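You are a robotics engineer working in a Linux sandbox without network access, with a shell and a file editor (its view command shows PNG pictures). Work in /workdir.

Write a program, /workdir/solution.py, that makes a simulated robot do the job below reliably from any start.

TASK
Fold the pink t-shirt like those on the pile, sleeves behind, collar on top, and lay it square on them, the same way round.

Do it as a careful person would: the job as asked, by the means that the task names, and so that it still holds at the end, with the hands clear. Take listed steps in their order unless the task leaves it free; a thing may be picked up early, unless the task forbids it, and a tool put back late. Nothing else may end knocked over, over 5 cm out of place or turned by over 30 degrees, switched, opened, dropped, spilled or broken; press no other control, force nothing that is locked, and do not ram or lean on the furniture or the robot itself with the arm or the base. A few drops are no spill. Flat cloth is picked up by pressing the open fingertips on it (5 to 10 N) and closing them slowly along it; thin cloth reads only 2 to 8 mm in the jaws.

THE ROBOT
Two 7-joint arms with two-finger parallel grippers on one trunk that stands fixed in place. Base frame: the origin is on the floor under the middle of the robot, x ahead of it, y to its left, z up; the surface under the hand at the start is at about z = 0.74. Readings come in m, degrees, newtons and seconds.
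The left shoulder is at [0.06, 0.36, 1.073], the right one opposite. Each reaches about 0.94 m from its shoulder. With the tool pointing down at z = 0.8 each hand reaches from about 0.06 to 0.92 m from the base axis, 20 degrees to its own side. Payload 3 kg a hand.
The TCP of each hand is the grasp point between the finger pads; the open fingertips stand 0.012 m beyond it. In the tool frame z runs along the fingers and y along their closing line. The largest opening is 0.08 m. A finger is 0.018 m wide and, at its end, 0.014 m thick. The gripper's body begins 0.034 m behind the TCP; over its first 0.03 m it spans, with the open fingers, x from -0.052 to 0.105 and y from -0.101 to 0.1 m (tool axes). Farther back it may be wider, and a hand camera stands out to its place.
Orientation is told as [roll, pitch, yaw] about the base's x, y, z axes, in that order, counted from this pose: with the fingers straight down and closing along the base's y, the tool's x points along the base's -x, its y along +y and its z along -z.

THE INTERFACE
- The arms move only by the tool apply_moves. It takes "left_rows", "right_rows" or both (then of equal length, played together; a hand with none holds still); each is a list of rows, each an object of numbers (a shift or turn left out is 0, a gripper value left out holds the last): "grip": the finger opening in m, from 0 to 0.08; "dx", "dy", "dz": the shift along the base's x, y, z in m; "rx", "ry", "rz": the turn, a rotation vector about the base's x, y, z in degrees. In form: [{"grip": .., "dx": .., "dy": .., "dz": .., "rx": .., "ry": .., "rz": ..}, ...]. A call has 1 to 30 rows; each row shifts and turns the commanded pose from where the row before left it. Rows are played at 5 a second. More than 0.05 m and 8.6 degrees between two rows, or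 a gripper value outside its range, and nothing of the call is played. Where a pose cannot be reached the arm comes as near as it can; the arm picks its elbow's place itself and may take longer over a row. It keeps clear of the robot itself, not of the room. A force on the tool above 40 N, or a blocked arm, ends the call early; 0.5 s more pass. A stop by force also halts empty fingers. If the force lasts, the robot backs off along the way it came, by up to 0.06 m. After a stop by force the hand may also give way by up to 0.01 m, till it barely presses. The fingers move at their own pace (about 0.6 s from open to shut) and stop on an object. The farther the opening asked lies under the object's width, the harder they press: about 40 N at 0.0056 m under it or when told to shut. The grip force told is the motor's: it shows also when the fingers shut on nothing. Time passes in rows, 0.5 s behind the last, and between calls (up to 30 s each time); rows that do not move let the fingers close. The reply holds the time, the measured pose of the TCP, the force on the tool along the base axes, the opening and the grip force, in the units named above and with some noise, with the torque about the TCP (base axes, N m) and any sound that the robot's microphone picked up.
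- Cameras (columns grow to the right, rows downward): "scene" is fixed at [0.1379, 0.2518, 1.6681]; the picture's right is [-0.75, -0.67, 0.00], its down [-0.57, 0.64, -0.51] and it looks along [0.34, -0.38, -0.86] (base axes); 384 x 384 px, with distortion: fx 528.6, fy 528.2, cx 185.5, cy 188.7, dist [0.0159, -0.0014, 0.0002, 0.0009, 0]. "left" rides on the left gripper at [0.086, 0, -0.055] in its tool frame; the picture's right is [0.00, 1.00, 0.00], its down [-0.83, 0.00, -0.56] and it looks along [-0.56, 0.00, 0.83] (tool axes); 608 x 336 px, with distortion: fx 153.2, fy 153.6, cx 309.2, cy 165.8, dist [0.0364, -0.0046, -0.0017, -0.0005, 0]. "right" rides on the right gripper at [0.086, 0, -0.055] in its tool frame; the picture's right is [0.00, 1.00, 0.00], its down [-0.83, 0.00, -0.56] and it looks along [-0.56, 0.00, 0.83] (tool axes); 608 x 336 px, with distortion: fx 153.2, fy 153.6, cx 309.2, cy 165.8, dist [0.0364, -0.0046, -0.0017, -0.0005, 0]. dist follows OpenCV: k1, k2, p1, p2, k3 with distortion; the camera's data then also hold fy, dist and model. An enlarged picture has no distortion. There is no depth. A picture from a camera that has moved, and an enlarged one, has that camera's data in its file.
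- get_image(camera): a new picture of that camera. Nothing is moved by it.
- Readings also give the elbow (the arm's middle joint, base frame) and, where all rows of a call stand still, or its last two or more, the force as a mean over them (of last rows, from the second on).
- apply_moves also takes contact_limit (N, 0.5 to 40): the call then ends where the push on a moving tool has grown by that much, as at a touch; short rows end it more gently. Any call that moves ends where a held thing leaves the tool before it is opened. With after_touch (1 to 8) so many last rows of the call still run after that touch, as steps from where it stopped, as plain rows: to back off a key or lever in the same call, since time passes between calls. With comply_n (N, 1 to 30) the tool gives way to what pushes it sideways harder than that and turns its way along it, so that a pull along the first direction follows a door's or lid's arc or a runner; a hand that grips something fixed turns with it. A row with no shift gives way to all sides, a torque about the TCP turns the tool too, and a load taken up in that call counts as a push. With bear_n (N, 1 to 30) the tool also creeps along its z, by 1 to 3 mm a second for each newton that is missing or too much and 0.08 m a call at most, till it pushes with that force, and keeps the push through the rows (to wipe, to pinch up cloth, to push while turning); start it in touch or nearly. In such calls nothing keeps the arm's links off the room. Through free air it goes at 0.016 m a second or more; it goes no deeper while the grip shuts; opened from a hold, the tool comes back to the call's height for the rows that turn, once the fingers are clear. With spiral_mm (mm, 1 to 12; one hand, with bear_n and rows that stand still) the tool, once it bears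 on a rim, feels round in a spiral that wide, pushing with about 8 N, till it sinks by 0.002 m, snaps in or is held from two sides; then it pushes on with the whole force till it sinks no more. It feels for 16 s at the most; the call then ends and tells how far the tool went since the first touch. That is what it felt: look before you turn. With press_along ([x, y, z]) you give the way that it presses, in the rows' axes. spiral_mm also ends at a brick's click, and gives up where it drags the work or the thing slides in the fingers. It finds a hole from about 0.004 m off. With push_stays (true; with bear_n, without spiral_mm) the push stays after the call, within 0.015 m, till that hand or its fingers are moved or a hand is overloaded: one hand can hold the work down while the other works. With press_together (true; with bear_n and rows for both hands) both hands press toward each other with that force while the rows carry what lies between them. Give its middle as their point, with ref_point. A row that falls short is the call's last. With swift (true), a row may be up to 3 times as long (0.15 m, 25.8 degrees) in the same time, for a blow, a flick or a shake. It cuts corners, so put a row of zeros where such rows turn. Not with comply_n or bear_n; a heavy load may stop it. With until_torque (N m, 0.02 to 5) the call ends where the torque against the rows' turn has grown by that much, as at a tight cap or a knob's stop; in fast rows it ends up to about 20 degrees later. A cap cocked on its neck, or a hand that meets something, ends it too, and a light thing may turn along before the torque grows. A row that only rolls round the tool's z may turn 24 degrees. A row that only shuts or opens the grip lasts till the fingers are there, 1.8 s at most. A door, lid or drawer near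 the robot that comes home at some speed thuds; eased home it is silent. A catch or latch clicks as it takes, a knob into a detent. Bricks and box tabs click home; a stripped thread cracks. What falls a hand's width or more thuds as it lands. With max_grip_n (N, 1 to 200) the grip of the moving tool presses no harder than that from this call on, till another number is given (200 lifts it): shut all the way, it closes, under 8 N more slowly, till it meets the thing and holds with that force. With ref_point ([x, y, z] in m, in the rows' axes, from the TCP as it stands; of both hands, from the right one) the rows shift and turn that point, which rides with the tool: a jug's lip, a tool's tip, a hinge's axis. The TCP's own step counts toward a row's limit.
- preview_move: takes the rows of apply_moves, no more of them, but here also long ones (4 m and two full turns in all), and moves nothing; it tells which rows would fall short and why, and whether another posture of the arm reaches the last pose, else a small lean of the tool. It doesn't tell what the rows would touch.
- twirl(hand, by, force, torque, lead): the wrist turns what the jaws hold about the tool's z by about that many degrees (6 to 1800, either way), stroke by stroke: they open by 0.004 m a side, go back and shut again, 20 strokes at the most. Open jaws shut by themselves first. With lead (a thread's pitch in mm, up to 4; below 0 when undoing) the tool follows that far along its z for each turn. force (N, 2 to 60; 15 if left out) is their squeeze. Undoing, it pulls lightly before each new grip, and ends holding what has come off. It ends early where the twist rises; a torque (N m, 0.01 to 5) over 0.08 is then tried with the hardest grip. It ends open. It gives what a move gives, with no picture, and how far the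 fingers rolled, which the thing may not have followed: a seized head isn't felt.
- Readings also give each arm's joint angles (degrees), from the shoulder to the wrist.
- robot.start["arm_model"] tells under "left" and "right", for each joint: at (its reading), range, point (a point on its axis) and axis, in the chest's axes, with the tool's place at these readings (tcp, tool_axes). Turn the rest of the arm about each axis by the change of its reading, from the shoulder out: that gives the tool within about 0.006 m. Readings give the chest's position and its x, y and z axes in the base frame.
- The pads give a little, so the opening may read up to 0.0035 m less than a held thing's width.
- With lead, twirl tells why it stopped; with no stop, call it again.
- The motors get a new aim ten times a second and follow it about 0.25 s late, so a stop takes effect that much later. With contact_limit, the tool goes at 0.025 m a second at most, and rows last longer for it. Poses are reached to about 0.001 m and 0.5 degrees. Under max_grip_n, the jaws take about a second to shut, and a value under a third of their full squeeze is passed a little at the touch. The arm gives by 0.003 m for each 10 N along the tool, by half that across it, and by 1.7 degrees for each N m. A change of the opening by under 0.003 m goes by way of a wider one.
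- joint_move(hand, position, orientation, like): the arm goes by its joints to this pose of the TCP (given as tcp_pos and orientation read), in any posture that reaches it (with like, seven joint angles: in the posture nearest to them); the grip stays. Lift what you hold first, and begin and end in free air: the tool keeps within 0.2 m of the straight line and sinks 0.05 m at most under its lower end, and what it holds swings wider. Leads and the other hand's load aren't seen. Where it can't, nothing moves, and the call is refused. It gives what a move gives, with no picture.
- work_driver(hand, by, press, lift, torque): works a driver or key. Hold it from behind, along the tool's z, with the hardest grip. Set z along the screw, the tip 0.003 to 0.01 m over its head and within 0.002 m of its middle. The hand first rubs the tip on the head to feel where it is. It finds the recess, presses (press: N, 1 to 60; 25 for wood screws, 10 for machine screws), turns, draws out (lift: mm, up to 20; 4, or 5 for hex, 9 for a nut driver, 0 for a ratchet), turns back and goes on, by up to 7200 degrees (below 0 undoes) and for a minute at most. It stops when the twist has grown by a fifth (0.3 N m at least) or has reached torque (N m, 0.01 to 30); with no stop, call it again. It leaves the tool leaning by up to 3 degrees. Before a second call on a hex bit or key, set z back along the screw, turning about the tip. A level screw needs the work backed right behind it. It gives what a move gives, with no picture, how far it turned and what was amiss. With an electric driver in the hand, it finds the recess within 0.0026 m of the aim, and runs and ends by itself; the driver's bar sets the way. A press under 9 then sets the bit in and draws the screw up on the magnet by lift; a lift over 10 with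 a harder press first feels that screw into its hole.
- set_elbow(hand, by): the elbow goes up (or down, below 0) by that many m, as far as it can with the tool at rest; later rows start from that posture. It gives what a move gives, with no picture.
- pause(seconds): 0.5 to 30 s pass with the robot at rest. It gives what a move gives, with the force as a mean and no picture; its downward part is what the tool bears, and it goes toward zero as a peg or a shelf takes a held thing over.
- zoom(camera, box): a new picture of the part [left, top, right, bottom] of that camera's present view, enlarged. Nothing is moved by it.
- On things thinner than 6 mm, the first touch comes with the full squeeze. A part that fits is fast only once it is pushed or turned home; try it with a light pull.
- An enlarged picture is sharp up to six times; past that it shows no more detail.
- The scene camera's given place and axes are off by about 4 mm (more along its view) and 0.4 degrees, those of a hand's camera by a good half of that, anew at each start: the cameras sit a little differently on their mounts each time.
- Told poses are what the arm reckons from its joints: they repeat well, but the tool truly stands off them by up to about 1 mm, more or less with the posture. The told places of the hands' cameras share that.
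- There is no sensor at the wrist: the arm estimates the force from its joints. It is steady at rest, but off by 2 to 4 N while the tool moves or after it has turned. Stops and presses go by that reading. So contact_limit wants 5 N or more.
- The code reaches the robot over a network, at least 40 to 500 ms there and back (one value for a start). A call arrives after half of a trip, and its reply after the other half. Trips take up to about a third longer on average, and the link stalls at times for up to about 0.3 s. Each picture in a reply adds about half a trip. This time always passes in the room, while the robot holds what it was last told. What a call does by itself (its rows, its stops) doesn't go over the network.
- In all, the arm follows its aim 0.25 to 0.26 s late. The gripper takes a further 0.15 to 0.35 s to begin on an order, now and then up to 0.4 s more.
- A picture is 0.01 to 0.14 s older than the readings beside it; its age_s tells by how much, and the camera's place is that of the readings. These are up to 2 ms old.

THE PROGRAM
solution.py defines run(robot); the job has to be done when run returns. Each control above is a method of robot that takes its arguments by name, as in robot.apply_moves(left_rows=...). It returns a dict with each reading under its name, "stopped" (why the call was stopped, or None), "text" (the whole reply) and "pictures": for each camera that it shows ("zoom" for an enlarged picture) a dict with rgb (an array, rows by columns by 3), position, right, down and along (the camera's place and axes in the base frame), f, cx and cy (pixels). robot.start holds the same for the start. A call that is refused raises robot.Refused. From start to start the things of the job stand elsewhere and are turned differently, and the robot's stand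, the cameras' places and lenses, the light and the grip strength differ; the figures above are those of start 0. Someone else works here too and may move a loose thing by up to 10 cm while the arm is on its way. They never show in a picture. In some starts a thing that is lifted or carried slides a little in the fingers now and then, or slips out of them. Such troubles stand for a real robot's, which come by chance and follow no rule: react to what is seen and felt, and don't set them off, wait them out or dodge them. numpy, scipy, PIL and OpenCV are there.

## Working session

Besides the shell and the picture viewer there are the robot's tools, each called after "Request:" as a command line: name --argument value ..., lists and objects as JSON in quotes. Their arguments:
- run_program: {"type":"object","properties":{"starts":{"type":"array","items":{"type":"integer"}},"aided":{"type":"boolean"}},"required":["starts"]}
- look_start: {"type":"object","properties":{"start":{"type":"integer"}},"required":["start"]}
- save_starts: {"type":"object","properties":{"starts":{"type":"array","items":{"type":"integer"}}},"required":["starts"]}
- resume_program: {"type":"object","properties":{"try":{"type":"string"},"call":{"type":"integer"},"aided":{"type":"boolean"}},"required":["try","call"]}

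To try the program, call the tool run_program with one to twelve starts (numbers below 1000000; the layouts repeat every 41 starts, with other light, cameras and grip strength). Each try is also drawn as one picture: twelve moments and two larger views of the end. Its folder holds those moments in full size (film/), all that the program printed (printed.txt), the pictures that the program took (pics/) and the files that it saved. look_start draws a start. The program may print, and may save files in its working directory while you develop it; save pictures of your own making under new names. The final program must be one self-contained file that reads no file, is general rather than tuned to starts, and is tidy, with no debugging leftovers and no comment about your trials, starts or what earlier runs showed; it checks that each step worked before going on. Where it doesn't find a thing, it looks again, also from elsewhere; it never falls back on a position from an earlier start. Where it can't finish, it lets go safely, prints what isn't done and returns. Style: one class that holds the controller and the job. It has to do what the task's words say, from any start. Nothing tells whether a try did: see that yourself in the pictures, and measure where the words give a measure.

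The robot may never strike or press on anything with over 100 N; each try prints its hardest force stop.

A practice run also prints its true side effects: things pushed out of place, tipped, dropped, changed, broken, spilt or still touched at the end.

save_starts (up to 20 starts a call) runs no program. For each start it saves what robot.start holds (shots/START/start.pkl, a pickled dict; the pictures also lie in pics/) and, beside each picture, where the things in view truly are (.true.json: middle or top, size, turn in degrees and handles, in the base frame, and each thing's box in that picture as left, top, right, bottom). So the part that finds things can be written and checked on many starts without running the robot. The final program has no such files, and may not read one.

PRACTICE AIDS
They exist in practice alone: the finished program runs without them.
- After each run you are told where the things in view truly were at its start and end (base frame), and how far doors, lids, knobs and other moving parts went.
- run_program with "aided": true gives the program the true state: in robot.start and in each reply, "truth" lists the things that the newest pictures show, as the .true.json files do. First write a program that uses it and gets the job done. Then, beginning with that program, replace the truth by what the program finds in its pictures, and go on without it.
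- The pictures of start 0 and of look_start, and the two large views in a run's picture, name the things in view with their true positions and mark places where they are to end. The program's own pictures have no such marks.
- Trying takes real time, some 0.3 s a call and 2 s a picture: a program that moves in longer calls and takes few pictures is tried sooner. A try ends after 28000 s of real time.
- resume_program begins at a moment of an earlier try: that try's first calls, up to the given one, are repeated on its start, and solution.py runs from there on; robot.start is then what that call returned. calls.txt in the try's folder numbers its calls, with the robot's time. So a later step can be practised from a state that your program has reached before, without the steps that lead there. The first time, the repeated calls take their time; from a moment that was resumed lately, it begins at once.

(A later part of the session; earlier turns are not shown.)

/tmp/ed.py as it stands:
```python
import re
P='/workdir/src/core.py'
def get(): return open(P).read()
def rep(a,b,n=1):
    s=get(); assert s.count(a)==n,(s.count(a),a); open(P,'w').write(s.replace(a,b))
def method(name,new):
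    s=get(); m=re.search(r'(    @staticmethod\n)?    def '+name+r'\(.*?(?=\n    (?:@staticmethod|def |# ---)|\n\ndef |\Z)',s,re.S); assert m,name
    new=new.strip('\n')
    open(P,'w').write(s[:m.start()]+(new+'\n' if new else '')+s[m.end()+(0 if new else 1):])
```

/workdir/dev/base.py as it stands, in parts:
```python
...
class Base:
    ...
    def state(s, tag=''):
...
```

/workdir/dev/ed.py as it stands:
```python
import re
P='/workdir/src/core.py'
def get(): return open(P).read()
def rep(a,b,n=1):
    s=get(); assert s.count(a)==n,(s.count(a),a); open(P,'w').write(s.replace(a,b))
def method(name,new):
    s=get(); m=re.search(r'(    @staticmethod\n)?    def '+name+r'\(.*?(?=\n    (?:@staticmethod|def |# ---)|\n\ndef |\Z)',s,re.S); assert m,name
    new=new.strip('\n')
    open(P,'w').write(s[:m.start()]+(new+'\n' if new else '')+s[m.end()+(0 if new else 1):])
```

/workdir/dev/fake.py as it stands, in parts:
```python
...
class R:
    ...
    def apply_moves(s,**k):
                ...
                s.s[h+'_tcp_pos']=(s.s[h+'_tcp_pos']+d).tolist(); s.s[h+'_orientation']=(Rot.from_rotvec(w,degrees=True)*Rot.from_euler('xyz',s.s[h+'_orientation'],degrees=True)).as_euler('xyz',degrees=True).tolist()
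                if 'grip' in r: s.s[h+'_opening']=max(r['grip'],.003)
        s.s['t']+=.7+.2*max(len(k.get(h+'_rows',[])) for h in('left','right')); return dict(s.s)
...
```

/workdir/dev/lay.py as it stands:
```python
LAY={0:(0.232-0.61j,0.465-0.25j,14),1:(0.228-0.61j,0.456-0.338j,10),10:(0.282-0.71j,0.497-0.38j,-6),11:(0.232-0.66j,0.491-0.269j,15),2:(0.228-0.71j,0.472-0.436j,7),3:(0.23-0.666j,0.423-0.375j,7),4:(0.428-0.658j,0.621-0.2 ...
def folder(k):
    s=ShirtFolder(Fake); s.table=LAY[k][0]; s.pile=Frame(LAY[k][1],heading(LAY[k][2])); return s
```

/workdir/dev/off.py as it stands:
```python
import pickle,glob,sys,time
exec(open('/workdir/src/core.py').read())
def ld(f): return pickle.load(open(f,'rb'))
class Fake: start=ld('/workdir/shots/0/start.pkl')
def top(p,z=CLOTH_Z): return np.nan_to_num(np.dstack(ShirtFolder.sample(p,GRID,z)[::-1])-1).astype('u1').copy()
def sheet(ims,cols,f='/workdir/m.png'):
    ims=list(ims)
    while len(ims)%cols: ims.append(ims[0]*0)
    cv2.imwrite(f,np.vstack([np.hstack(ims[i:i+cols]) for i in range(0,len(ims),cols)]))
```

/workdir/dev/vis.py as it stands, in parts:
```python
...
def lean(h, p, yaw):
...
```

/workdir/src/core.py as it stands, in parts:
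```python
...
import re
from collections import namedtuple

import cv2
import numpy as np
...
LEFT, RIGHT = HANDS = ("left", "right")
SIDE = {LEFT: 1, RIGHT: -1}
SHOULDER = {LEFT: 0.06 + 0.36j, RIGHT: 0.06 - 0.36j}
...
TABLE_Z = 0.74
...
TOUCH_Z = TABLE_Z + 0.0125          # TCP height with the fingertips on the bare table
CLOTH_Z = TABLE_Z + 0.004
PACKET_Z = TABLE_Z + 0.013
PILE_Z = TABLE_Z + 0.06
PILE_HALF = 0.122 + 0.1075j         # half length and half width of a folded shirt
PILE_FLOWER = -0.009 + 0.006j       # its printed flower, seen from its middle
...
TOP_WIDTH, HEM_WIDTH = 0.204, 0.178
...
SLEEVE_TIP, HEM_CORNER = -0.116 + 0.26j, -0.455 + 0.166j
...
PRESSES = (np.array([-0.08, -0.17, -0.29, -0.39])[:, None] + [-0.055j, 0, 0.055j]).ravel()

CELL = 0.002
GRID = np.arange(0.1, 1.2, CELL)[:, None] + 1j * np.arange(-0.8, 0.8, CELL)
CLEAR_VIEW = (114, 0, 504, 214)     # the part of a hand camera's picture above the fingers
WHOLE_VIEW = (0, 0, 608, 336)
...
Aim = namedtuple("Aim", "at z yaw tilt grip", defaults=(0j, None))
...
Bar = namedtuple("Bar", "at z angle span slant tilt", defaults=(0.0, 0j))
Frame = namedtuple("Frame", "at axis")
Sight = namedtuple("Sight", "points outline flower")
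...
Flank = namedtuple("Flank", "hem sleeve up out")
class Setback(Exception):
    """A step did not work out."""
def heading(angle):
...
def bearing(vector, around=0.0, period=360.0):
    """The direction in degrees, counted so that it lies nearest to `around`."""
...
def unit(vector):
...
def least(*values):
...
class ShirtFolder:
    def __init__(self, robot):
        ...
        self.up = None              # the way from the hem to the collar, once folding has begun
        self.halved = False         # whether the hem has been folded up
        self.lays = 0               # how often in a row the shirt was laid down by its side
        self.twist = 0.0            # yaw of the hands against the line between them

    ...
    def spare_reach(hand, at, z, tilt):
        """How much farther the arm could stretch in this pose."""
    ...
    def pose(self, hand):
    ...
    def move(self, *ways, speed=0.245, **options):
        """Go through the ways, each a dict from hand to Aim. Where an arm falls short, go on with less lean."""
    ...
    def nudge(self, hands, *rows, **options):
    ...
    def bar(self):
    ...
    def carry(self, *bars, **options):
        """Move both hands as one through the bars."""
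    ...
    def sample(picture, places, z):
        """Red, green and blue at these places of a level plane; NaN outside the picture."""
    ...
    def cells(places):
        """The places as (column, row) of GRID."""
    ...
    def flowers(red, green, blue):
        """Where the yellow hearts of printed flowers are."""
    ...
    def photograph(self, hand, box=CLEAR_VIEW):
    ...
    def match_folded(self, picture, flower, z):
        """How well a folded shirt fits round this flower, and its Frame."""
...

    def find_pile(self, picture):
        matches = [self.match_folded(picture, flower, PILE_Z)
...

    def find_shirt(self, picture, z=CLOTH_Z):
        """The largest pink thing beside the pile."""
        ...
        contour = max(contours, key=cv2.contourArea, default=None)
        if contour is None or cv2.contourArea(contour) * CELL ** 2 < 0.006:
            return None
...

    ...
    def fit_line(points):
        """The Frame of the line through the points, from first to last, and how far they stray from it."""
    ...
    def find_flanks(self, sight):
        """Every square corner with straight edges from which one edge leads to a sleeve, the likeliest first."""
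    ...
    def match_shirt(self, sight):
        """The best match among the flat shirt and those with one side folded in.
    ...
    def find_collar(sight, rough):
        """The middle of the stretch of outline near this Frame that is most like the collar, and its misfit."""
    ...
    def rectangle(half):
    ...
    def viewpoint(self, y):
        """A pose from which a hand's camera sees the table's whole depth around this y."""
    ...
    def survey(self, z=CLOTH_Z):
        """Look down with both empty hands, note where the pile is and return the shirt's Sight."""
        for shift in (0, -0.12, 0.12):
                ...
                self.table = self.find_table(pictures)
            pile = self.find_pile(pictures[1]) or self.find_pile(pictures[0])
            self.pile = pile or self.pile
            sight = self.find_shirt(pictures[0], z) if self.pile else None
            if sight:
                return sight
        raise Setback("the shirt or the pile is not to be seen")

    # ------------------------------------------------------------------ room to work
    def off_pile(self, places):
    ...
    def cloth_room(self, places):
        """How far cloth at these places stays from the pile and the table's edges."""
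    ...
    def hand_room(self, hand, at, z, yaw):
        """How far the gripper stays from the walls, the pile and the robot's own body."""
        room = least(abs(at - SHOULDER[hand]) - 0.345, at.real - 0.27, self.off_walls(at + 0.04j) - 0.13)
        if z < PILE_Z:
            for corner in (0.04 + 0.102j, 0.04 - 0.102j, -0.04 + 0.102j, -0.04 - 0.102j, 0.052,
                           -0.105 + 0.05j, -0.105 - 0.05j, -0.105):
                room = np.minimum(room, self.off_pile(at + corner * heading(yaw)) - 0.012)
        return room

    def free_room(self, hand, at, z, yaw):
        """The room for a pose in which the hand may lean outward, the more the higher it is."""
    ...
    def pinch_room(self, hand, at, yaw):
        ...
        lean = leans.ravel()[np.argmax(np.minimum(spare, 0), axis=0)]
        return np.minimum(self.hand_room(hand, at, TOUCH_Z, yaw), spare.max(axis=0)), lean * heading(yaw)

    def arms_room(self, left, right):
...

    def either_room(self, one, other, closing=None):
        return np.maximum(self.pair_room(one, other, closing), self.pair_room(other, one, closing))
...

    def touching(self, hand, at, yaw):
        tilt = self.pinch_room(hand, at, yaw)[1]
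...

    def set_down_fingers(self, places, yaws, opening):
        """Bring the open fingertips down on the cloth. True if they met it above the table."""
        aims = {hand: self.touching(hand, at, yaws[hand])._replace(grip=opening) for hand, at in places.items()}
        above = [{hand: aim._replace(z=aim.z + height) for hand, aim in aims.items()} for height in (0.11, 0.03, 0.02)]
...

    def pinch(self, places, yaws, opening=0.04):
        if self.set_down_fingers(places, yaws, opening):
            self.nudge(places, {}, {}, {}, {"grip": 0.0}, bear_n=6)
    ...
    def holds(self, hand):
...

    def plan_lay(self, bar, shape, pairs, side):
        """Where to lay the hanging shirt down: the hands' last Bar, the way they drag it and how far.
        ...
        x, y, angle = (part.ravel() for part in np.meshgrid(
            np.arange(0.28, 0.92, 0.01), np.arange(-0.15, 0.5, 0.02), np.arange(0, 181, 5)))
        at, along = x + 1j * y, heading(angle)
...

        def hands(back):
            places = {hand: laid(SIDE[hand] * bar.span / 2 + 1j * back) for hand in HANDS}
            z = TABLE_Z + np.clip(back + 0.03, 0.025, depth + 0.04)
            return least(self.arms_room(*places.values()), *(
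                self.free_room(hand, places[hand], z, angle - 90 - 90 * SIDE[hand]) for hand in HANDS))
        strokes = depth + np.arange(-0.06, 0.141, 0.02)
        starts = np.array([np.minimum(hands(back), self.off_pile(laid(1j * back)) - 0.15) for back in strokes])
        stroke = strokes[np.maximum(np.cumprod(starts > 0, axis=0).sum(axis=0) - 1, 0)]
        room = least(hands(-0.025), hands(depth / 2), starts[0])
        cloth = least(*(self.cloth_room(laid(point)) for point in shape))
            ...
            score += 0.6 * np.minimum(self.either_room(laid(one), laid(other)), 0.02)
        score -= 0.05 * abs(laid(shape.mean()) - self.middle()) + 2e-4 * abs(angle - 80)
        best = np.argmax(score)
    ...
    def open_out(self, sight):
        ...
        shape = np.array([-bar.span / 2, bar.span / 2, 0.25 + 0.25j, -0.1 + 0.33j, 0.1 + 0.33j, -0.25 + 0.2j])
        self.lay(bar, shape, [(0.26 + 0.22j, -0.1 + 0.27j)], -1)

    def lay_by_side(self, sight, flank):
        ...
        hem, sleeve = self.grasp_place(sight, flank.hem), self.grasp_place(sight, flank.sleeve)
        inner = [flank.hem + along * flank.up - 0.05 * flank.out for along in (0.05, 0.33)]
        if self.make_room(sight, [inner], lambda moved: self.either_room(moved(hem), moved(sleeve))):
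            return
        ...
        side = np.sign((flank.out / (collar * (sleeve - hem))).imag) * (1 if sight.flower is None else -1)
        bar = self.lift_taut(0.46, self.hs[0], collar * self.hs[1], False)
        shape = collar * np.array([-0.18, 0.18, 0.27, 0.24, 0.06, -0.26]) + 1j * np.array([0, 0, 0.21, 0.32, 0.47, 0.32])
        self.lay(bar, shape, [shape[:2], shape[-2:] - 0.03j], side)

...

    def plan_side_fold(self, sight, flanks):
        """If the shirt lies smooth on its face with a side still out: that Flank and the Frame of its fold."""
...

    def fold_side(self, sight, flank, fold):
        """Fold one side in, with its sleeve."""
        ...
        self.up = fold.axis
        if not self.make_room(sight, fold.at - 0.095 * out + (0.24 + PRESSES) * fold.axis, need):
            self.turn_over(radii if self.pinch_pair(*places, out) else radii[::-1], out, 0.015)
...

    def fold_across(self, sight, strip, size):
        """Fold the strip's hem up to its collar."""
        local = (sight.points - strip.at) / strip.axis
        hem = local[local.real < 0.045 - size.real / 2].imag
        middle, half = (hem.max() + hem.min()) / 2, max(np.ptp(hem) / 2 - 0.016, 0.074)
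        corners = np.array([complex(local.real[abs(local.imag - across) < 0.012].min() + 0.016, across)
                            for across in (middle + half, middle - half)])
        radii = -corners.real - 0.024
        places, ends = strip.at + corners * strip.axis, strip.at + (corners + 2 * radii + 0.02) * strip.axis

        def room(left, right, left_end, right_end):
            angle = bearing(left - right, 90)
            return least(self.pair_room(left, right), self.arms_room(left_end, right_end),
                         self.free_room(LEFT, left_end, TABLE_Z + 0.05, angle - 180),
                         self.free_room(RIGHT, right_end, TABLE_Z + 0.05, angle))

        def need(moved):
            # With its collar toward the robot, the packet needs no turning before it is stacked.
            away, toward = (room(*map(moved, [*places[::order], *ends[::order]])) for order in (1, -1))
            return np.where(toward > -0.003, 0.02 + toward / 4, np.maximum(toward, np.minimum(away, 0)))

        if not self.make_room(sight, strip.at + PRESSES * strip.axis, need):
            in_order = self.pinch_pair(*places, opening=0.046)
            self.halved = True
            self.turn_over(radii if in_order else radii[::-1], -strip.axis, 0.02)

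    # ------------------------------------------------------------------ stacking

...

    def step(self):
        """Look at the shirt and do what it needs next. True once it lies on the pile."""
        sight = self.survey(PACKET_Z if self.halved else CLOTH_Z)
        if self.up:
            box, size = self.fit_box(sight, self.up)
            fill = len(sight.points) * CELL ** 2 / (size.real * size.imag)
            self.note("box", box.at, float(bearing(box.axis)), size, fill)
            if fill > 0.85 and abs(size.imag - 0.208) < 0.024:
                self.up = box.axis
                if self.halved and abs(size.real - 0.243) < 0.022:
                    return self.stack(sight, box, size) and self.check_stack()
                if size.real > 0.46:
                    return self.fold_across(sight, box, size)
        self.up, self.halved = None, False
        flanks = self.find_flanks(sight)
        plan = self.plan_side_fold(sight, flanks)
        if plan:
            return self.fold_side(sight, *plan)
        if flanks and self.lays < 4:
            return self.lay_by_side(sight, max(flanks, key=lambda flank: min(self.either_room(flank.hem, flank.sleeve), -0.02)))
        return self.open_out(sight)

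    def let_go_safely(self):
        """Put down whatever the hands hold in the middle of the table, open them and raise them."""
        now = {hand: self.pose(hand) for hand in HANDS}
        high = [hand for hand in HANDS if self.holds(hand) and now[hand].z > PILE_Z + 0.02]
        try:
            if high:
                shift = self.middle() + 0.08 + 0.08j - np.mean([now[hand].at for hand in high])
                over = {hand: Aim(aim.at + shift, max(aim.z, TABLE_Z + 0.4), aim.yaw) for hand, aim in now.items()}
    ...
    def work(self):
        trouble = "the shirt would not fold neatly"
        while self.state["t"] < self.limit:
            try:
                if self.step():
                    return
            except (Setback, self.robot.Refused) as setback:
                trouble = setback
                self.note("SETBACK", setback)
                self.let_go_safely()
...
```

View /workdir/m.png

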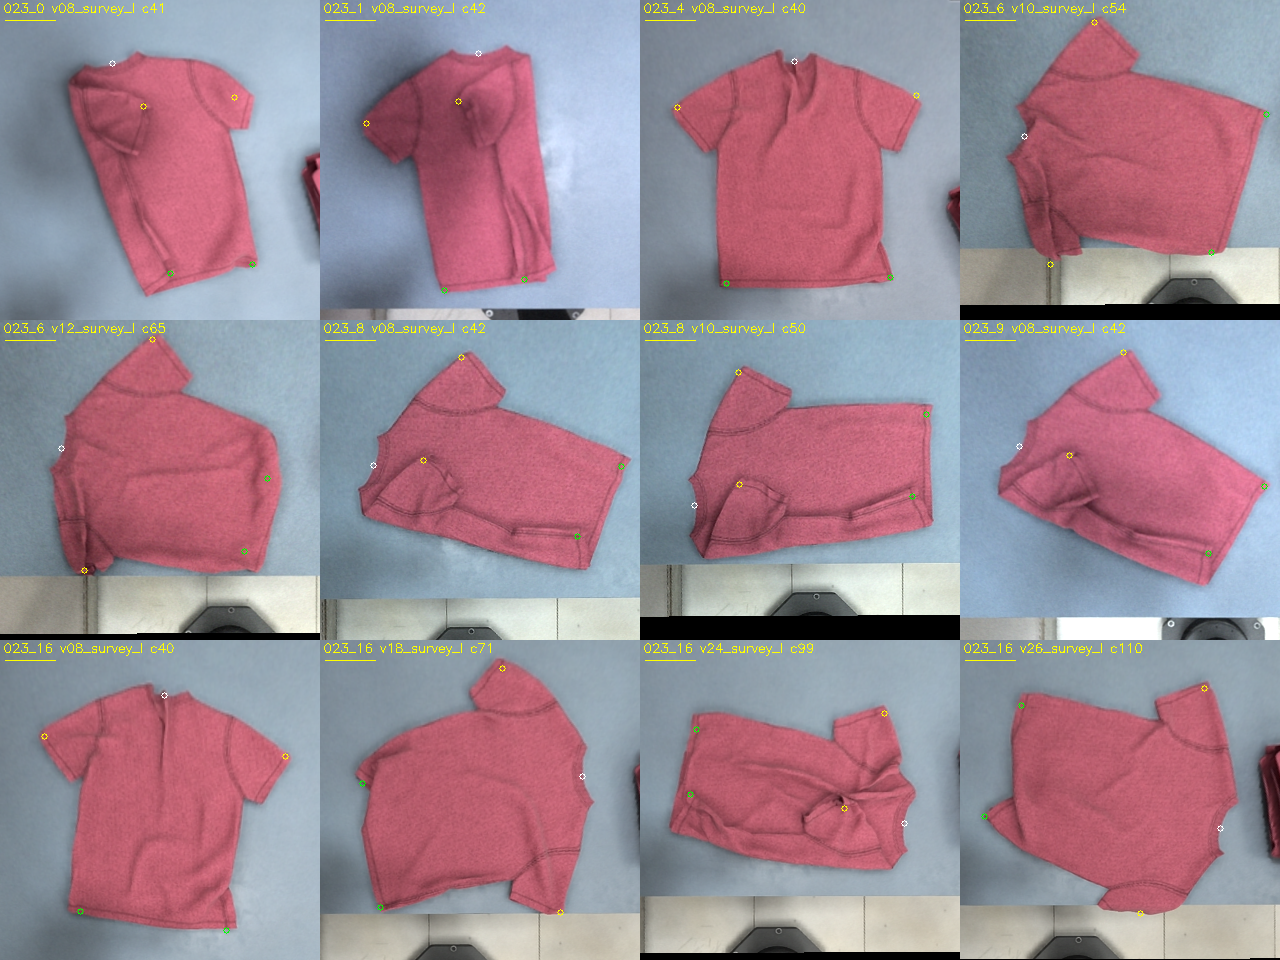

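```bash
cd /workdir && cat > /tmp/p2.py <<'E'
exec(open('/workdir/dev/ed.py').read())
rep('''PILE_HALF = ''','''STACK_Z = PILE_Z + 0.022
PILE_HALF = ''')
rep('''
CELL = 0.002''','''# The last stations of laying a hanging shirt down: distance from the end, height, share of the slant, lean.
LAY_DOWN = [(0.1, 0.065, 0.4, 15), (0.04, 0.015, 0.1, 25), (0, 0, 0, 25)]
LAY_LOOSELY = [(0.1, 0.08, 0, 0)]

CELL = 0.002''')
rep('''        self.twist = 0.0            # yaw''','''        self.slides = 0             # how often in a row it was slid
        self.setbacks = 0           # how many steps in a row went wrong
        self.twist = 0.0            # yaw''')
rep('''whether the hem has been folded up''','''whether the strip has been folded in two''')
method('find_pile','''
    def find_pile(self, picture, z=PILE_Z):
        """The Frame of the pile's top shirt."""
        matches = [self.match_folded(picture, flower, z) for flower in self.flowers(*self.sample(picture, GRID, z))
                   if self.pile is None or abs(flower - self.pile.at) < 0.14]
        score, frame = max(matches, key=lambda match: match[0], default=(0, None))
        return frame if score > 0.55 else None
''')
rep('''            pile = self.find_pile(pictures[1]) or self.find_pile(pictures[0])
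            self.pile = pile or self.pile
            sight = self.find_shirt(pictures[0], z) if self.pile else None
            if sight:
                return sight
        raise Setback("the shirt or the pile is not to be seen")
''','''            # After a setback, what lies on top of the pile may be the shirt itself.
            if self.pile is None or not self.setbacks:
                self.pile = self.find_pile(pictures[1]) or self.pile or self.find_pile(pictures[0])
            sight = self.pile and (self.find_shirt(pictures[0], z) or self.find_shirt(pictures[1], z))
            if sight:
                return sight
        if self.pile is None:
            raise Setback("the pile is not to be seen")
        return None
''')
rep('''and return the shirt's Sight."""''','''and return the shirt's Sight, if any."""''')
rep('''cv2.contourArea(contour) * CELL ** 2 < 0.006''','''cv2.contourArea(contour) * CELL ** 2 < 0.012''')
rep('''        if z < PILE_Z:
''','''        if z < PILE_Z + 0.04:
''')
rep('''self.off_pile(at + corner * heading(yaw)) - 0.012)''','''3 * (self.off_pile(at + corner * heading(yaw)) - 0.015))''')
rep('''        return np.minimum(self.hand_room(hand, at, TOUCH_Z, yaw), spare.max(axis=0)), lean * heading(yaw)''',
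'''        room = least(self.hand_room(hand, at, TOUCH_Z, yaw), spare.max(axis=0), (at - self.table).real + 0.01)
        return room, lean * heading(yaw)''')
method('touching','''
    def touching(self, hand, at, yaw, floor=0.0):
        """The Aim with both fingertips on the table, or on something `floor` higher."""
        tilt = self.pinch_room(hand, at, yaw)[1]
        return Aim(at, TOUCH_Z + floor + 0.0008 + 0.007 * abs(tilt), yaw, tilt)
''')
rep('''def set_down_fingers(self, places, yaws, opening):''','''def set_down_fingers(self, places, yaws, opening, floor=0.0):''')
rep('''self.touching(hand, at, yaws[hand])._replace''','''self.touching(hand, at, yaws[hand], floor)._replace''')
rep('''    def pinch(self, places, yaws, opening=0.04):
        if self.set_down_fingers(places, yaws, opening):''','''    def pinch(self, places, yaws, opening=0.04, floor=0.0):
        self.slides = 0
        if self.set_down_fingers(places, yaws, opening, floor):''')
rep('''    def plan_lay(self, bar, shape, pairs, side):''','''    def plan_lay(self, bar, shape, pairs, side, finish):''')
rep('''np.arange(0, 181, 5)))''','''np.arange(30, 161, 5)))''')
rep('''        def hands(back):
            places = {hand: laid(SIDE[hand] * bar.span / 2 + 1j * back) for hand in HANDS}
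            z = TABLE_Z + np.clip(back + 0.03, 0.025, depth + 0.04)
''','''        def hands(back, height):
            places = {hand: laid(SIDE[hand] * bar.span / 2 + 1j * back) for hand in HANDS}
            z = TOUCH_Z + 0.013 + height
''')
rep('''np.minimum(hands(back), self.off_pile(laid(1j * back)) - 0.15) for back in strokes])''','''np.minimum(hands(back, depth), self.off_pile(laid(1j * back)) - 0.15) for back in strokes])''')
rep('''        room = least(hands(-0.025), hands(depth / 2), starts[0])''','''        room = least(starts[0], hands(depth / 2, depth / 2), hands(finish[-1][0] - 0.025, finish[-1][1]),
                     *(hands(*station[:2]) for station in finish))''')
rep('''2e-4 * abs(angle - 80)''','''self.keen * abs(angle - 95)''')
method('lay','''
    def lay(self, bar, shape, pairs, side, finish):
        """Lower the hanging shirt on a slope so that it trails out flat, and let go."""
        self.keen = 8e-4 if finish is LAY_DOWN else 2e-4
        end, drag, stroke = self.plan_lay(bar, shape, pairs, side, finish)
        depth = shape.imag.max()
        slope = [(stroke, depth + 0.02, 1, 0), (stroke - 0.015, depth - 0.03, 1, 0)] + finish
        self.carry(*(end._replace(at=end.at - back * drag, z=end.z + height, slant=share * bar.slant,
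                                  tilt=-drag * np.radians(lean)) for back, height, share, lean in slope), speed=0.2)
        self.check_hold()
        self.let_go(drag)
''')
rep('''[(0.26 + 0.22j, -0.1 + 0.27j)], -1)''','''[(0.26 + 0.22j, -0.1 + 0.27j)], -1, LAY_LOOSELY)''')
rep('''        inner = [flank.hem + along * flank.up - 0.05 * flank.out for along in (0.05, 0.33)]
        if self.make_room(sight, [inner], lambda''','''        inner = flank.hem + np.array([0.05, 0.12, 0.26, 0.33]) * flank.up - 0.05 * flank.out
        if self.make_room(sight, inner, lambda''')
rep('''self.lift_taut(0.46, self.hs[0], collar * self.hs[1], False)''','''self.lift_taut(0.46, 0.325, collar * 0.05, False)''')
rep('''shape[-2:] - 0.03j], side)''','''shape[-2:] - 0.03j], side, LAY_DOWN)''')
method('make_room','''
    def plan_slide(self, sight, presses, need, turn_cost):
        """Where to press on the shirt, and how to shift and turn it about its middle to give need(move) room."""
        middle = sight.points.mean()
        x, y, turn = (part.ravel() for part in np.meshgrid(
            np.arange(-0.2, 0.201, 0.0125), np.arange(-0.32, 0.321, 0.02), np.arange(-195, 196, 7.5)))
        shift = x + 1j * y

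        def moved(place, share=1.0, pick=slice(None)):
            return middle + share * shift[pick] + (place - middle) * heading(share * turn[pick])

        rim = cv2.approxPolyDP(cv2.convexHull(self.cells(sight.outline)), 4, True)[:, 0]
        rim = GRID[rim[:, 1], rim[:, 0]]
        cloth = least(0.01, *(self.cloth_room(moved(place, share)) + 0.02 * (share < 1)
                              for place in rim for share in (0.33, 0.67, 1)))
        room = np.minimum(need(moved), 0.025)
        gain = 3 * room + 3 * np.minimum(room, 0) + 2 * cloth - 0.1 * abs(shift) - turn_cost * abs(turn)
        goal = np.argmax(gain)
        # A slide that makes no room yet counts by how near it comes to the best one.
        gain = np.where(room >= min(room[goal], 0.003) - 0.005, gain,
                        gain[goal] - 0.12 + 2 * cloth - 0.3 * abs(shift - shift[goal]) - 1e-3 * abs(turn - turn[goal]))
        pairs = [(left, right) for left in presses for right in presses
                 if abs(left - right) > 0.6 * abs(presses - presses[0]).max() and self.pair_room(left, right) >= 0]
        for picks in np.array_split(np.argsort(-gain), 40) if pairs else []:
            scores = np.array([
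                gain[picks] + 0.2 * abs(left - right) + ((left + right - 2 * middle) * shift[picks].conj()).real / 2
                - 100 * (least(*(self.pair_room(moved(left, share, picks), moved(right, share, picks))
                                 for share in (0.33, 0.67, 1))) < 0) for left, right in pairs])
            pair, pick = np.unravel_index(np.argmax(scores), scores.shape)
            if scores[pair, pick] > -50:
                self.note("slide", shift[picks[pick]], turn[picks[pick]], room[picks[pick]], cloth[picks[pick]], "span", abs(np.subtract(*pairs[pair])), "goal", shift[goal], turn[goal], room[goal])
                return dict(zip(HANDS, pairs[pair])), shift[picks[pick]], turn[picks[pick]]
        raise Setback("the shirt lies where the hands cannot slide it")

    def make_room(self, sight, presses, need, turn_cost=1e-3):
        """Slide the shirt under both hands if need(move) finds no room where it lies. True if it was slid."""
        room = need(lambda place: place)
        if room > 0.012 * self.setbacks - 0.008 - 0.004 * self.slides:
            return False
        if self.slides > 3:
            raise Setback("the shirt does not slide as it should")
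        self.note("need", room)
        places, shift, turn = self.plan_slide(sight, presses, need, turn_cost)
        if abs(shift) < 0.015 and turn == 0 and room > -0.03:
            return False
        self.slides += 1
        angle, middle = bearing(places[LEFT] - places[RIGHT], 90), sight.points.mean()
        self.set_down_fingers(places, {LEFT: angle - 180, RIGHT: angle}, 0.045)
        self.nudge(HANDS, {}, {}, {}, bear_n=5)
        down = {hand: self.pose(hand) for hand in HANDS}
        self.move(*({hand: self.touching(hand, middle + share * shift + (aim.at - middle) * heading(share * turn),
                                         aim.yaw + share * turn)._replace(z=aim.z) for hand, aim in down.items()}
                    for share in np.linspace(0, 1, 3 + int(abs(turn) / 15))[1:]), speed=0.12, bear_n=5)
        self.nudge(HANDS, {"dz": 0.03}, {"dz": 0.045})
        self.up = self.up and self.up * heading(turn)
        return True
''')
method('plan_side_fold','''
    def plan_side_fold(self, sight):
        """If the shirt lies smooth on its face with a side still out: its collar, that Flank and its fold's Frame."""
        overlap, sides, rough = self.match_shirt(sight)
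        (collar, misfit), up = self.find_collar(sight, rough), rough.axis
        self.note("match", overlap, sides, misfit, float(bearing(up)), sight.flower is not None) if overlap > 0.8 else None
        if sight.flower is not None or overlap < 0.895 or misfit > 0.0085:
            return None
        plans = []
        for out in 1j * up * np.array(sides):
            along, across = ((sight.outline - collar) / up).real, ((sight.outline - collar) / out).real
            tips = [np.argmax(across - 1.2 * along), np.argmax(across + 0.3 * along)]
            faults = along[tips] + 1j * across[tips] - [HEM_CORNER, SLEEVE_TIP]
            if (abs(faults.real) > 0.045).any() or (faults.imag < [-0.05, -0.032]).any():
                self.note("faults", faults)
                return None
            flank = Flank(*sight.outline[tips], up, out)
            low, high = flank.hem - (HEM_CORNER.imag - HEM_WIDTH / 2) * out, collar + TOP_WIDTH / 2 * out
            if len(sides) == 1:
                folded = (across < 0) & (along > -0.42) & (along < -0.06)
                edge, stray = self.fit_line(sight.outline[folded][np.argsort(along[folded])])
                half = ((collar - edge.at) / edge.axis * up / out).real
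                self.note("edge", stray, half)
                if stray > 0.006 or abs(half - TOP_WIDTH / 2) > 0.02:
                    return None
                low = edge.at + ((flank.hem - edge.at) / edge.axis).real * edge.axis + HEM_WIDTH * out
                high = collar + (np.clip(2 * half, TOP_WIDTH - 0.008, TOP_WIDTH + 0.012) - half) * out
            plans.append((collar, flank, Frame(low, unit(high - low))))
        return max(plans, key=lambda plan: self.either_room(plan[1].hem, plan[1].sleeve))
''')
rep('''    def fold_side(self, sight, flank, fold):''','''    def fold_side(self, sight, collar, flank, fold):''')
rep('''fold.at - 0.095 * out + (0.24 + PRESSES) * fold.axis, need)''','''collar + PRESSES * flank.up, need)''')
method('fold_across','''
    def fold_across(self, sight, strip, size):
        """Fold the strip's upper half onto the lower one, away from the robot, which brings the collar on top."""
        local = (sight.points - strip.at) / strip.axis
        chest = local[abs(local.real - size.real / 2 + 0.065) < 0.02].imag
        middle, half = (chest.max() + chest.min()) / 2, np.ptp(chest) / 2 - 0.019
        corners = np.array([complex(local.real[abs(local.imag - across) < 0.008].max() - 0.018, across)
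                            for across in (middle - half, middle + half)])
        radius = (corners.real.mean() + size.real / 2 - 0.028) / 2
        radii = radius + corners.real - corners.real.mean()
        places, creases, ends = (strip.at + (corners - share * radii) * strip.axis for share in (0, 1, 2.1))

        def need(moved):
            left, right = map(moved, ends)
            angle = bearing(left - right, 90)
            return least(self.pair_room(*map(moved, places)), self.pair_room(*map(moved, creases)),
                         self.arms_room(left, right), self.free_room(LEFT, left, TABLE_Z + 0.05, angle - 180),
                         self.free_room(RIGHT, right, TABLE_Z + 0.05, angle))

        if not self.make_room(sight, strip.at + (0.235 + PRESSES) * strip.axis, need, 2e-4):
            self.pinch_pair(*places, strip.axis, 0.046)
            self.halved, self.up = True, -strip.axis
            self.turn_over(radii, strip.axis, 0.022)
''')
method('stack','''
    def fold_corners(self, packet, size):
        """Where the left hand and the right one take the folded shirt."""
        half = max(size.imag / 2 - 0.022, 0.075)
        return [packet.at + complex(0.014 - size.real / 2, side * half) * packet.axis for side in (1, -1)]

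    def stack(self, packet, size, floor=0.0):
        """Lift the folded shirt by its fold and lay it on the pile, collar first."""
        left, right = self.fold_corners(packet, size)
        angle, self.twist = bearing(left - right, 90), 0.0
        self.pinch({LEFT: left, RIGHT: right}, {LEFT: angle - 180, RIGHT: angle}, 0.05, floor)
        start, length = self.bar(), size.real - 0.032
        top = PILE_Z + length + 0.06
        self.carry(*(start._replace(at=start.at + 0.6 * length * (1 - np.cos(angle)) * packet.axis,
                                    z=start.z + length * np.sin(angle)) for angle in np.radians([20, 40, 60])),
                   start._replace(at=start.at + 0.4 * length * packet.axis, z=top), speed=0.15)
        self.check_hold()

        def over_pile(back, height, lean=0):
            """The hands on their way, drawn aside where the left one would not reach."""
            axis = self.pile.axis
            places = self.pile.at + (size.real / 2 - length + back + 1j * np.arange(0, 0.15, 0.002)) * axis
            lefts = places + 0.5j * start.span * axis
            spare = self.spare_reach(LEFT, lefts, PILE_Z + height, np.radians(55) * unit(lefts - SHOULDER[LEFT]))
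            self.note("aside", back, np.argmax(spare > 0) * 0.002) if spare[0] <= 0 else None
            return Bar(places[np.argmax(spare > 0)], PILE_Z + height, bearing(1j * axis, 90), start.span,
                       tilt=np.radians(lean) * axis)

        self.carry(over_pile(length + 0.04, top - PILE_Z), speed=0.15)
        self.check_hold()
        self.hanging()
        self.carry(over_pile(length + 0.04, length + 0.005), over_pile(length, length - 0.008),
                   over_pile(0.08, 0.08, 15), over_pile(0.03, 0.042, 25), over_pile(0, 0.03, 25), speed=0.1)
        self.check_hold()
        self.let_go(-self.pile.axis, 0.03)

    def put_away(self, sight, packet, size):
        """Bring the folded shirt to the pile. True once it lies there as it should."""
        corners = self.fold_corners(packet, size)
        presses = packet.at + self.rectangle(size / 2 - 0.04 - 0.03j) * packet.axis
        if self.make_room(sight, presses, lambda moved: self.pair_room(*map(moved, corners)), 2e-4):
            return False
        self.stack(packet, size)
        return self.check_stack()
''')
method('step','''
    def step(self):
        """Look at the shirt and do what it needs next. True once it lies on the pile."""
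        sight = self.survey(PACKET_Z if self.halved else CLOTH_Z)
        if sight is None:
            if not self.halved:
                raise Setback("the shirt is not to be seen")
            return self.check_stack()
        if self.setbacks % 4 == 3:
            return self.open_out(sight)
        if self.up:
            box, size = self.fit_box(sight, self.up)
            fill = len(sight.points) * CELL ** 2 / (size.real * size.imag)
            self.note("box", box.at, float(bearing(box.axis)), size, fill, sight.flower and (sight.flower - box.at) / box.axis)
            if fill > 0.85 and abs(size.imag - 0.208) < 0.024:
                self.up = box.axis
                if self.halved and abs(size.real - 0.243) < 0.022 and sight.flower is not None:
                    return self.put_away(sight, box, size)
                if size.real > 0.45 and not self.halved:
                    return self.fold_across(sight, box, size)
        self.up, self.halved = None, False
        plan = self.plan_side_fold(sight)
        if plan:
            return self.fold_side(sight, *plan)
        flanks = self.find_flanks(sight)
        if flanks and self.lays < 4:
            return self.lay_by_side(sight, max(flanks, key=lambda flank: min(self.either_room(flank.hem, flank.sleeve), -0.02)))
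        return self.open_out(sight)
''')
rep('''        self.lays = 0
        self.draw_out''','''        self.up, self.halved, self.lays = None, False, 0
        self.draw_out''')
method('let_go_safely','''
    def put_down(self, hands):
        """Bring what these hands hold to the middle of the table."""
        middle = self.middle() + 0.05
        way = {hand: Aim(middle + 0.06j * (len(hands) - 1 + side * len(hands)), TABLE_Z + 0.6, -90 * side) if hand in hands
               else self.viewpoint(middle.imag + 0.3 * side)._replace(yaw=-90 * side) for hand, side in SIDE.items()}
        self.move({hand: self.pose(hand)._replace(z=max(self.pose(hand).z, TABLE_Z + 0.25)) for hand in HANDS}, way)
        self.move({hand: way[hand]._replace(z=TABLE_Z + 0.11) for hand in hands})

    def let_go_safely(self):
        """Put down whatever the hands hold, open them and raise them."""
        laden = [hand for hand in HANDS if self.holds(hand) and self.pose(hand).z > PILE_Z]
        with suppress(Setback, self.robot.Refused):
            if laden:
                self.put_down(laden)
        for rows in ([{"grip": 0.06}], [{"dz": 0.045}] * 2):
            with suppress(Setback, self.robot.Refused):
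                self.nudge(HANDS, *rows)
''')
rep('''from collections import namedtuple
''','''from collections import namedtuple
from contextlib import suppress
''')
rep('''        while self.state["t"] < self.limit:
            try:
                if self.step():
                    return
            except (Setback, self.robot.Refused) as setback:
                trouble = setback
''','''        while self.state["t"] < self.limit and self.setbacks < 9:
            try:
                if self.step():
                    return
                self.setbacks = 0
            except (Setback, self.robot.Refused) as setback:
                trouble, self.setbacks = setback, self.setbacks + 1
''')
E
python /tmp/p2.py && cat > src/j5.py <<'E'
class J(Dev):
    limit = 260
    def hanging(s):
        s.st('hanging'); s.photograph(RIGHT, WHOLE_VIEW); s.tr(' ')
    def job(s):
        s.setup(); s.work(); s.tr('end')
    def setup(s): pass
def run(robot): J(robot).job()
E
cat > dev/mk.sh <<'E'
# mk.sh ['python setup statements using s'] : build the dev solution
cd /workdir; cat src/core.py src/dev.py src/j5.py > solution.py
if [ -n "$1" ]; then head -1 dev/lay.py >> solution.py; printf 'def lay(s,k): s.table=LAY[k][0]; s.pile=Frame(LAY[k][1],heading(LAY[k][2]))\ndef setup(s):\n    %s\nJ.setup=setup\n' "$1" >> solution.py; fi
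E
grep "box" runs/023_start{8,3,9}/log.txt | cut -c1-150; ls runs/023_start8/*.pkl | tr '\n' ' ' | sed 's/runs.023_start8.//g'
bash dev/mk.sh 's.limit=150'; d=runs/023_start8; time python dev/fake.py $d/v03*r.pkl $d/v{01,04,06,08,10,12,12}*l.pkl | grep -v "pinch l"
```

```text
runs/023_start8/log.txt:[43 t=97 w=845] box (0.704+0.029j) 73.371 (0.487+0.366j) 0.763
runs/023_start8/log.txt:[51 t=113 w=923] box (0.639+0.097j) 93.967 (0.486+0.367j) 0.761
runs/023_start8/log.txt:[60 t=135 w=1110] box (0.584+0.091j) 97.897 (0.496+0.209j) 0.945
runs/023_start8/log.txt:[68 t=154 w=1225] box (0.677-0.096j) 9.924 (0.487+0.216j) 0.934
runs/023_start8/log.txt:[77 t=178 w=1481] box (0.79-0.069j) 11.297 (0.242+0.226j) 0.923
runs/023_start8/log.txt:[82 t=188 w=1492] box (0.789-0.069j) 11.411 (0.242+0.226j) 0.92
runs/023_start8/log.txt:[87 t=197 w=1503] box (0.79-0.069j) 11.395 (0.242+0.226j) 0.922
runs/023_start8/log.txt:[92 t=208 w=1518] box (0.79-0.068j) 11.196 (0.242+0.226j) 0.922
runs/023_start8/log.txt:[97 t=219 w=1534] box (0.789-0.069j) 11.382 (0.242+0.226j) 0.921
runs/023_start8/log.txt:[102 t=229 w=1545] box (0.791-0.069j) 11.324 (0.243+0.226j) 0.92
runs/023_start8/log.txt:[107 t=239 w=1556] box (0.791-0.068j) 11.314 (0.242+0.226j) 0.924
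runs/023_start8/log.txt:[112 t=249 w=1568] box (0.79-0.069j) 11.362 (0.242+0.226j) 0.923
runs/023_start8/log.txt:[117 t=260 w=1579] box (0.79-0.068j) 11.53 (0.243+0.226j) 0.917
runs/023_start3/log.txt:[43 t=113 w=905] box (0.532+0.167j) 8.073 (0.481+0.37j) 0.751
runs/023_start3/log.txt:[52 t=140 w=1098] box (0.535+0.107j) 4.685 (0.482+0.209j) 0.92
runs/023_start3/log.txt:[60 t=163 w=1245] box (0.533+0.101j) 146.335 (0.485+0.209j) 0.921
runs/023_start3/log.txt:[69 t=197 w=1543] box (0.441+0.152j) 148.6 (0.248+0.211j) 0.907
runs/023_start3/log.txt:[76 t=211 w=1597] box (0.441+0.153j) 149.288 (0.249+0.212j) 0.906
runs/023_start9/log.txt:[43 t=100 w=896] box (0.637+0.232j) 64.043 (0.481+0.368j) 0.762
runs/023_start9/log.txt:[51 t=117 w=989] box (0.618+0.313j) 61.056 (0.473+0.371j) 0.767
runs/023_start9/log.txt:[60 t=137 w=1131] box (0.567+0.34j) 63.517 (0.473+0.209j) 0.925
runs/023_start9/log.txt:[68 t=157 w=1248] box (0.583+0.181j) 153.34 (0.481+0.212j) 0.916
runs/023_start9/log.txt:[77 t=180 w=1462] box (0.486+0.221j) 152.586 (0.237+0.209j) 0.947
v01_survey_l.pkl v02_survey_r.pkl v03_draw_out_r.pkl v04_survey_l.pkl v05_survey_r.pkl v06_survey_l.pkl v07_survey_r.pkl v08_survey_l.pkl v09_survey_r.pkl v10_survey_l.pkl v11_survey_r.pkl v12_survey_l.pkl v13_survey_r.pkl v14_survey_l.pkl v15_survey_r.pkl v16_survey_l.pkl v17_survey_r.pkl v18_survey_l.pkl v19_survey_r.pkl v20_survey_l.pkl v21_survey_r.pkl v22_survey_l.pkl v23_survey_r.pkl v24_survey_l.pkl v25_survey_r.pkl v26_survey_l.pkl v27_survey_r.pkl v28_survey_l.pkl v29_survey_r.pkl v30_survey_l.pkl v31_survey_r.pkl v32_survey_l.pkl v33_survey_r.pkl [8 t=10 w=0] SETBACK the fingers hold no cloth
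[13 t=15 w=0] survey v03 area 0.11 table (0.434-0.658j) pile (0.721-0.42j) 24.0
[18 t=23 w=0] SETBACK the fingers hold no cloth
[23 t=28 w=0] survey v05 area 0.174 table (0.434-0.658j) pile (0.721-0.42j) 24.0
[23 t=28 w=0] match 0.933 (1, -1) 0.006 72.0 False
[28 t=37 w=0] SETBACK the fingers hold no cloth
[33 t=42 w=0] survey v07 area 0.136 table (0.434-0.658j) pile (0.721-0.42j) 24.0
[38 t=52 w=0] SETBACK the fingers hold no cloth
[43 t=58 w=1] survey v09 area 0.136 table (0.434-0.658j) pile (0.721-0.42j) 24.0
[43 t=58 w=1] match 0.937 (-1,) 0.006 96.0 False
[43 t=58 w=1] edge 0.002 0.104
[43 t=58 w=1] need 0.034
[43 t=58 w=1] slide 0j 0.0 0.025 0.01 span 0.329 goal 0j 0.0 0.025
[48 t=66 w=1] SETBACK the fingers hold no cloth
[53 t=71 w=1] survey v11 area 0.098 table (0.434-0.658j) pile (0.721-0.42j) 24.0
[53 t=71 w=1] box (0.584+0.091j) 97.913 (0.496+0.209j) 0.945 None
[53 t=71 w=1] need -0.114
[53 t=71 w=2] slide (0.075+0.06j) 60.0 -0.012 -0.03 span 0.237 goal (0.075+0.06j) 60.0 -0.012
[61 t=86 w=2] survey v13 area 0.098 table (0.434-0.658j) pile (0.721-0.42j) 24.0
[61 t=86 w=2] box (0.585+0.09j) 118.432 (0.513+0.328j) 0.581 None
[66 t=95 w=2] SETBACK the fingers hold no cloth
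[71 t=101 w=2] survey v15 area 0.035 table (0.434-0.658j) pile (0.721-0.42j) 24.0
[76 t=109 w=2] SETBACK the fingers hold no cloth
[81 t=114 w=2] survey v17 area 0.11 table (0.434-0.658j) pile (0.721-0.42j) 24.0
[86 t=123 w=2] SETBACK the fingers hold no cloth
[91 t=128 w=2] survey v19 area 0.174 table (0.434-0.658j) pile (0.721-0.42j) 24.0
[96 t=137 w=2] SETBACK the fingers hold no cloth
[101 t=143 w=2] survey v21 area 0.136 table (0.434-0.658j) pile (0.721-0.42j) 24.0
[101 t=143 w=2] match 0.939 (-1,) 0.006 76.5 False
[101 t=143 w=2] edge 0.001 0.104
[101 t=143 w=2] need -0.115
[101 t=143 w=3] slide (-0.087+0.04j) 15.0 0.025 0.009 span 0.31 goal (-0.087+0.04j) 15.0 0.025
The shirt is not folded and stacked: the fingers hold no cloth
real	0m3.287s
user	0m4.007s
sys	0m0.228s
```

```bash
cd /workdir && sed -i "s/s.s\[h+'_opening'\]=max(r\['grip'\],.003)/s.s[h+'_opening']=max(r['grip'],.003); s.s[h+'_grip_force']=40*(r['grip']==0)/" dev/fake.py && cat > /tmp/p3.py <<'E'
exec(open('/workdir/dev/ed.py').read())
rep('''    def either_room(self''','''    def carry_room(self, left, right, z):
        """The room for holding the shirt at two places."""
        angle = bearing(left - right, 90)
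        return least(self.free_room(LEFT, left, z, angle - 180), self.free_room(RIGHT, right, z, angle),
                     self.arms_room(left, right))

    def either_room(self''')
rep('''            places = {hand: laid(SIDE[hand] * bar.span / 2 + 1j * back) for hand in HANDS}
            z = TOUCH_Z + 0.013 + height
            return least(self.arms_room(*places.values()), *(
                self.free_room(hand, places[hand], z, angle - 90 - 90 * SIDE[hand]) for hand in HANDS))
''','''            return self.carry_room(*(laid(side * bar.span / 2 + 1j * back) for side in (1, -1)), TOUCH_Z + 0.013 + height)
''')
s=get(); a=s.index("        places, creases, ends = "); b=s.index("    # ------------------------------------------------------------------ stacking")
open(P,'w').write(s[:a]+'''        places, pulls = strip.at + corners * strip.axis, np.array([0, 0.04, 0.08, 0.12])

        def rooms(moved):
            """The room for each of the distances by which the held strip could first be pulled nearer."""
            stages = [[[moved(place) for place in places + (pull - share * radii) * strip.axis]
                       for share in (0, 1, 2.1)] for pull in pulls]
            return np.array([least(self.carry_room(*start, TOUCH_Z), self.pair_room(*crease),
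                                   self.carry_room(*end, TOUCH_Z), 0.03) for start, crease, end in stages])

        if self.make_room(sight, strip.at + (0.235 + PRESSES) * strip.axis,
                          lambda moved: least(self.pair_room(*map(moved, places)), rooms(moved).max(axis=0)), 2e-4):
            return
        self.pinch_pair(*places, strip.axis, 0.046)
        self.halved, self.up = True, -strip.axis
        pull = pulls[np.argmax(rooms(lambda place: place))] * strip.axis
        self.note("pull", abs(pull), rooms(lambda place: place))
        held = {hand: self.pose(hand) for hand in HANDS}
        self.move({hand: Aim(aim.at + pull, aim.z + 0.008, aim.yaw) for hand, aim in held.items()}, speed=0.12)
        self.turn_over(radii, strip.axis, 0.022)

'''+s[b:])
E
python /tmp/p3.py; bash dev/mk.sh 's.limit=150'; d=runs/023_start8; time python dev/fake.py $d/v03*r.pkl $d/v{01,04,06,08,10,12,12}*l.pkl | grep -v "pinch l" | head -24
cat > dev/e13.py <<'E'
# strip -> collar-toward planning on each layout
exec(open('/workdir/dev/off.py').read()); exec(open('/workdir/dev/lay.py').read())
class Stop(Exception): pass
def rect(at,ax,L,W):
    loc=(GRID-at)/ax; pts=GRID[(abs(loc.real)<L/2)&(abs(loc.imag)<W/2)]
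    c=ShirtFolder.rectangle(complex(L,W)/2); c=np.r_[c,c[0]]; run=np.r_[0,np.cumsum(abs(np.diff(c)))]
    return Sight(pts,at+ax*np.interp(np.arange(0,run[-1],.002),run,c),None)
for k in sorted(LAY):
    s=folder(k); at=complex(max(s.table.real+.15,.56),max(s.pile.at.imag+.48,.1)); ax=heading(80); out=[]
    s.note=lambda *a: out.append(' '.join(str(np.round(x,3)) if not isinstance(x,str) else x for x in a))
    def stop(*a,**k): raise Stop
    s.set_down_fingers=stop; ps=s.plan_slide; last=[]
    s.plan_slide=lambda *a: (last.append(ps(*a)),last[-1])[1]
    for i in range(4):
        n=len(last); t=time.time()
        try: s.fold_across(rect(at,ax,.48,.208),Frame(at,ax),.48+.208j)
        except Stop: pass
        if len(last)==n: break
        at+=last[-1][1]; ax*=heading(last[-1][2]); out.append(f'({time.time()-t:.1f}s)')
    print(k,np.round(at,2),round(bearing(ax,180)),'|'.join(o for o in out if 'need' not in o))
E
python dev/e13.py
```

```text
[3 t=2 w=0] survey v01 area 0.035 table (0.434-0.658j) pile (0.721-0.42j) 24.0
[15 t=25 w=0] taut 0.394 0.58
[16 t=26 w=1] lay (0.85+0.09j) 85 -1 room 0.025 cloth 0.066 stroke 0.47
[22 t=36 w=1] survey v04 area 0.11 table (0.434-0.658j) pile (0.721-0.42j) 24.0
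[27 t=46 w=2] lay (0.45+0.13j) 90 1.0 room 0.026 cloth 0.016 stroke 0.45
[33 t=59 w=2] survey v06 area 0.174 table (0.434-0.658j) pile (0.721-0.42j) 24.0
[33 t=59 w=2] match 0.933 (1, -1) 0.006 72.0 False
[42 t=74 w=2] survey v08 area 0.136 table (0.434-0.658j) pile (0.721-0.42j) 24.0
[42 t=74 w=2] box (0.704+0.029j) 73.362 (0.487+0.366j) 0.763 None
[42 t=74 w=2] match 0.939 (-1,) 0.006 76.5 False
[42 t=74 w=2] edge 0.001 0.104
[42 t=74 w=2] need -0.115
[42 t=74 w=3] slide (-0.087+0.04j) 15.0 0.025 0.009 span 0.31 goal (-0.087+0.04j) 15.0 0.025
[50 t=86 w=3] survey v10 area 0.136 table (0.434-0.658j) pile (0.721-0.42j) 24.0
[50 t=86 w=3] box (0.631+0.096j) 91.116 (0.479+0.371j) 0.764 None
[50 t=86 w=3] match 0.937 (-1,) 0.006 96.0 False
[50 t=86 w=3] edge 0.002 0.104
[59 t=101 w=3] survey v12 area 0.098 table (0.434-0.658j) pile (0.721-0.42j) 24.0
[59 t=101 w=3] box (0.584+0.091j) 97.913 (0.496+0.209j) 0.945 None
[59 t=101 w=3] need -0.114
[59 t=101 w=4] slide (0.113-0.06j) 67.5 0.018 -0.001 span 0.315 goal (0.113-0.04j) 67.5 0.021
[67 t=116 w=4] survey v14 area 0.098 table (0.434-0.658j) pile (0.721-0.42j) 24.0
[67 t=116 w=4] box (0.585+0.09j) 112.106 (0.514+0.291j) 0.653 None
[79 t=141 w=4] taut 0.394 0.58
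0 (0.56+0.09j) 147 slide -0.14j 67.5 -0.002 0.01 span 0.329 goal -0.14j 67.5 -0.002|(1.2s)
1 (0.54+0j) 178 slide (-0.025-0.14j) 97.5 0.022 0.01 span 0.329 goal (0.013-0.12j) 105.0 0.022|(1.2s)
2 (0.57+0j) 178 slide (0.013-0.1j) 97.5 0.022 0.01 span 0.329 goal (0.013-0.08j) 105.0 0.022|(1.3s)
3 (0.61-0.03j) 170 slide (0.05-0.14j) 90.0 0.022 0.01 span 0.329 goal (0.05-0.08j) 105.0 0.022|(1.2s)
4 (0.7+0.05j) 170 slide (0.125-0.16j) 90.0 0.016 0.003 span 0.237 goal (0.125-0.16j) 90.0 0.016|(1.2s)
5 (0.66+0.05j) 170 slide (0.1-0.14j) 90.0 0.019 0.01 span 0.329 goal (0.1-0.14j) 90.0 0.019|(1.2s)
6 (0.71+0.11j) 162 slide (0.125-0.08j) 82.5 0.012 0.01 span 0.237 goal (0.125-0.08j) 82.5 0.012|(1.2s)
7 (0.55+0.05j) 155 slide (-0.012-0.18j) 75.0 0.005 0.01 span 0.329 goal (-0.012-0.18j) 75.0 0.005|(1.2s)
8 (0.71+0.06j) 170 slide (0.125-0.04j) 90.0 0.018 0.003 span 0.237 goal (0.125-0.04j) 90.0 0.018|(1.2s)
9 (0.64+0.12j) 162 slide (0.075-0.16j) 82.5 0.014 0.01 span 0.329 goal (0.075-0.16j) 82.5 0.014|(1.2s)
10 (0.57-0.02j) 170 slide (0.013-0.12j) 90.0 0.022 0.01 span 0.329 goal (0.013-0.06j) 112.5 0.022|(1.2s)
11 (0.62+0.03j) 155 slide (0.063-0.18j) 75.0 0.003 0.01 span 0.31 goal (-0.025-0.14j) 112.5 0.004|(1.2s)
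real	0m5.995s
user	0m6.974s
sys	0m0.404s
```

```bash
cd /workdir && cat >> src/j5.py <<'E'
def true_up(s):
    s.robot.get_image(camera='left'); t = s.robot.truth; s.up = unit(complex(*t['neck'][:2]) - complex(*t['centre'][:2])); s.limit = s.state['t'] + 75
E
bash dev/mk.sh 'true_up(s)'
```

```text
(no output)
```

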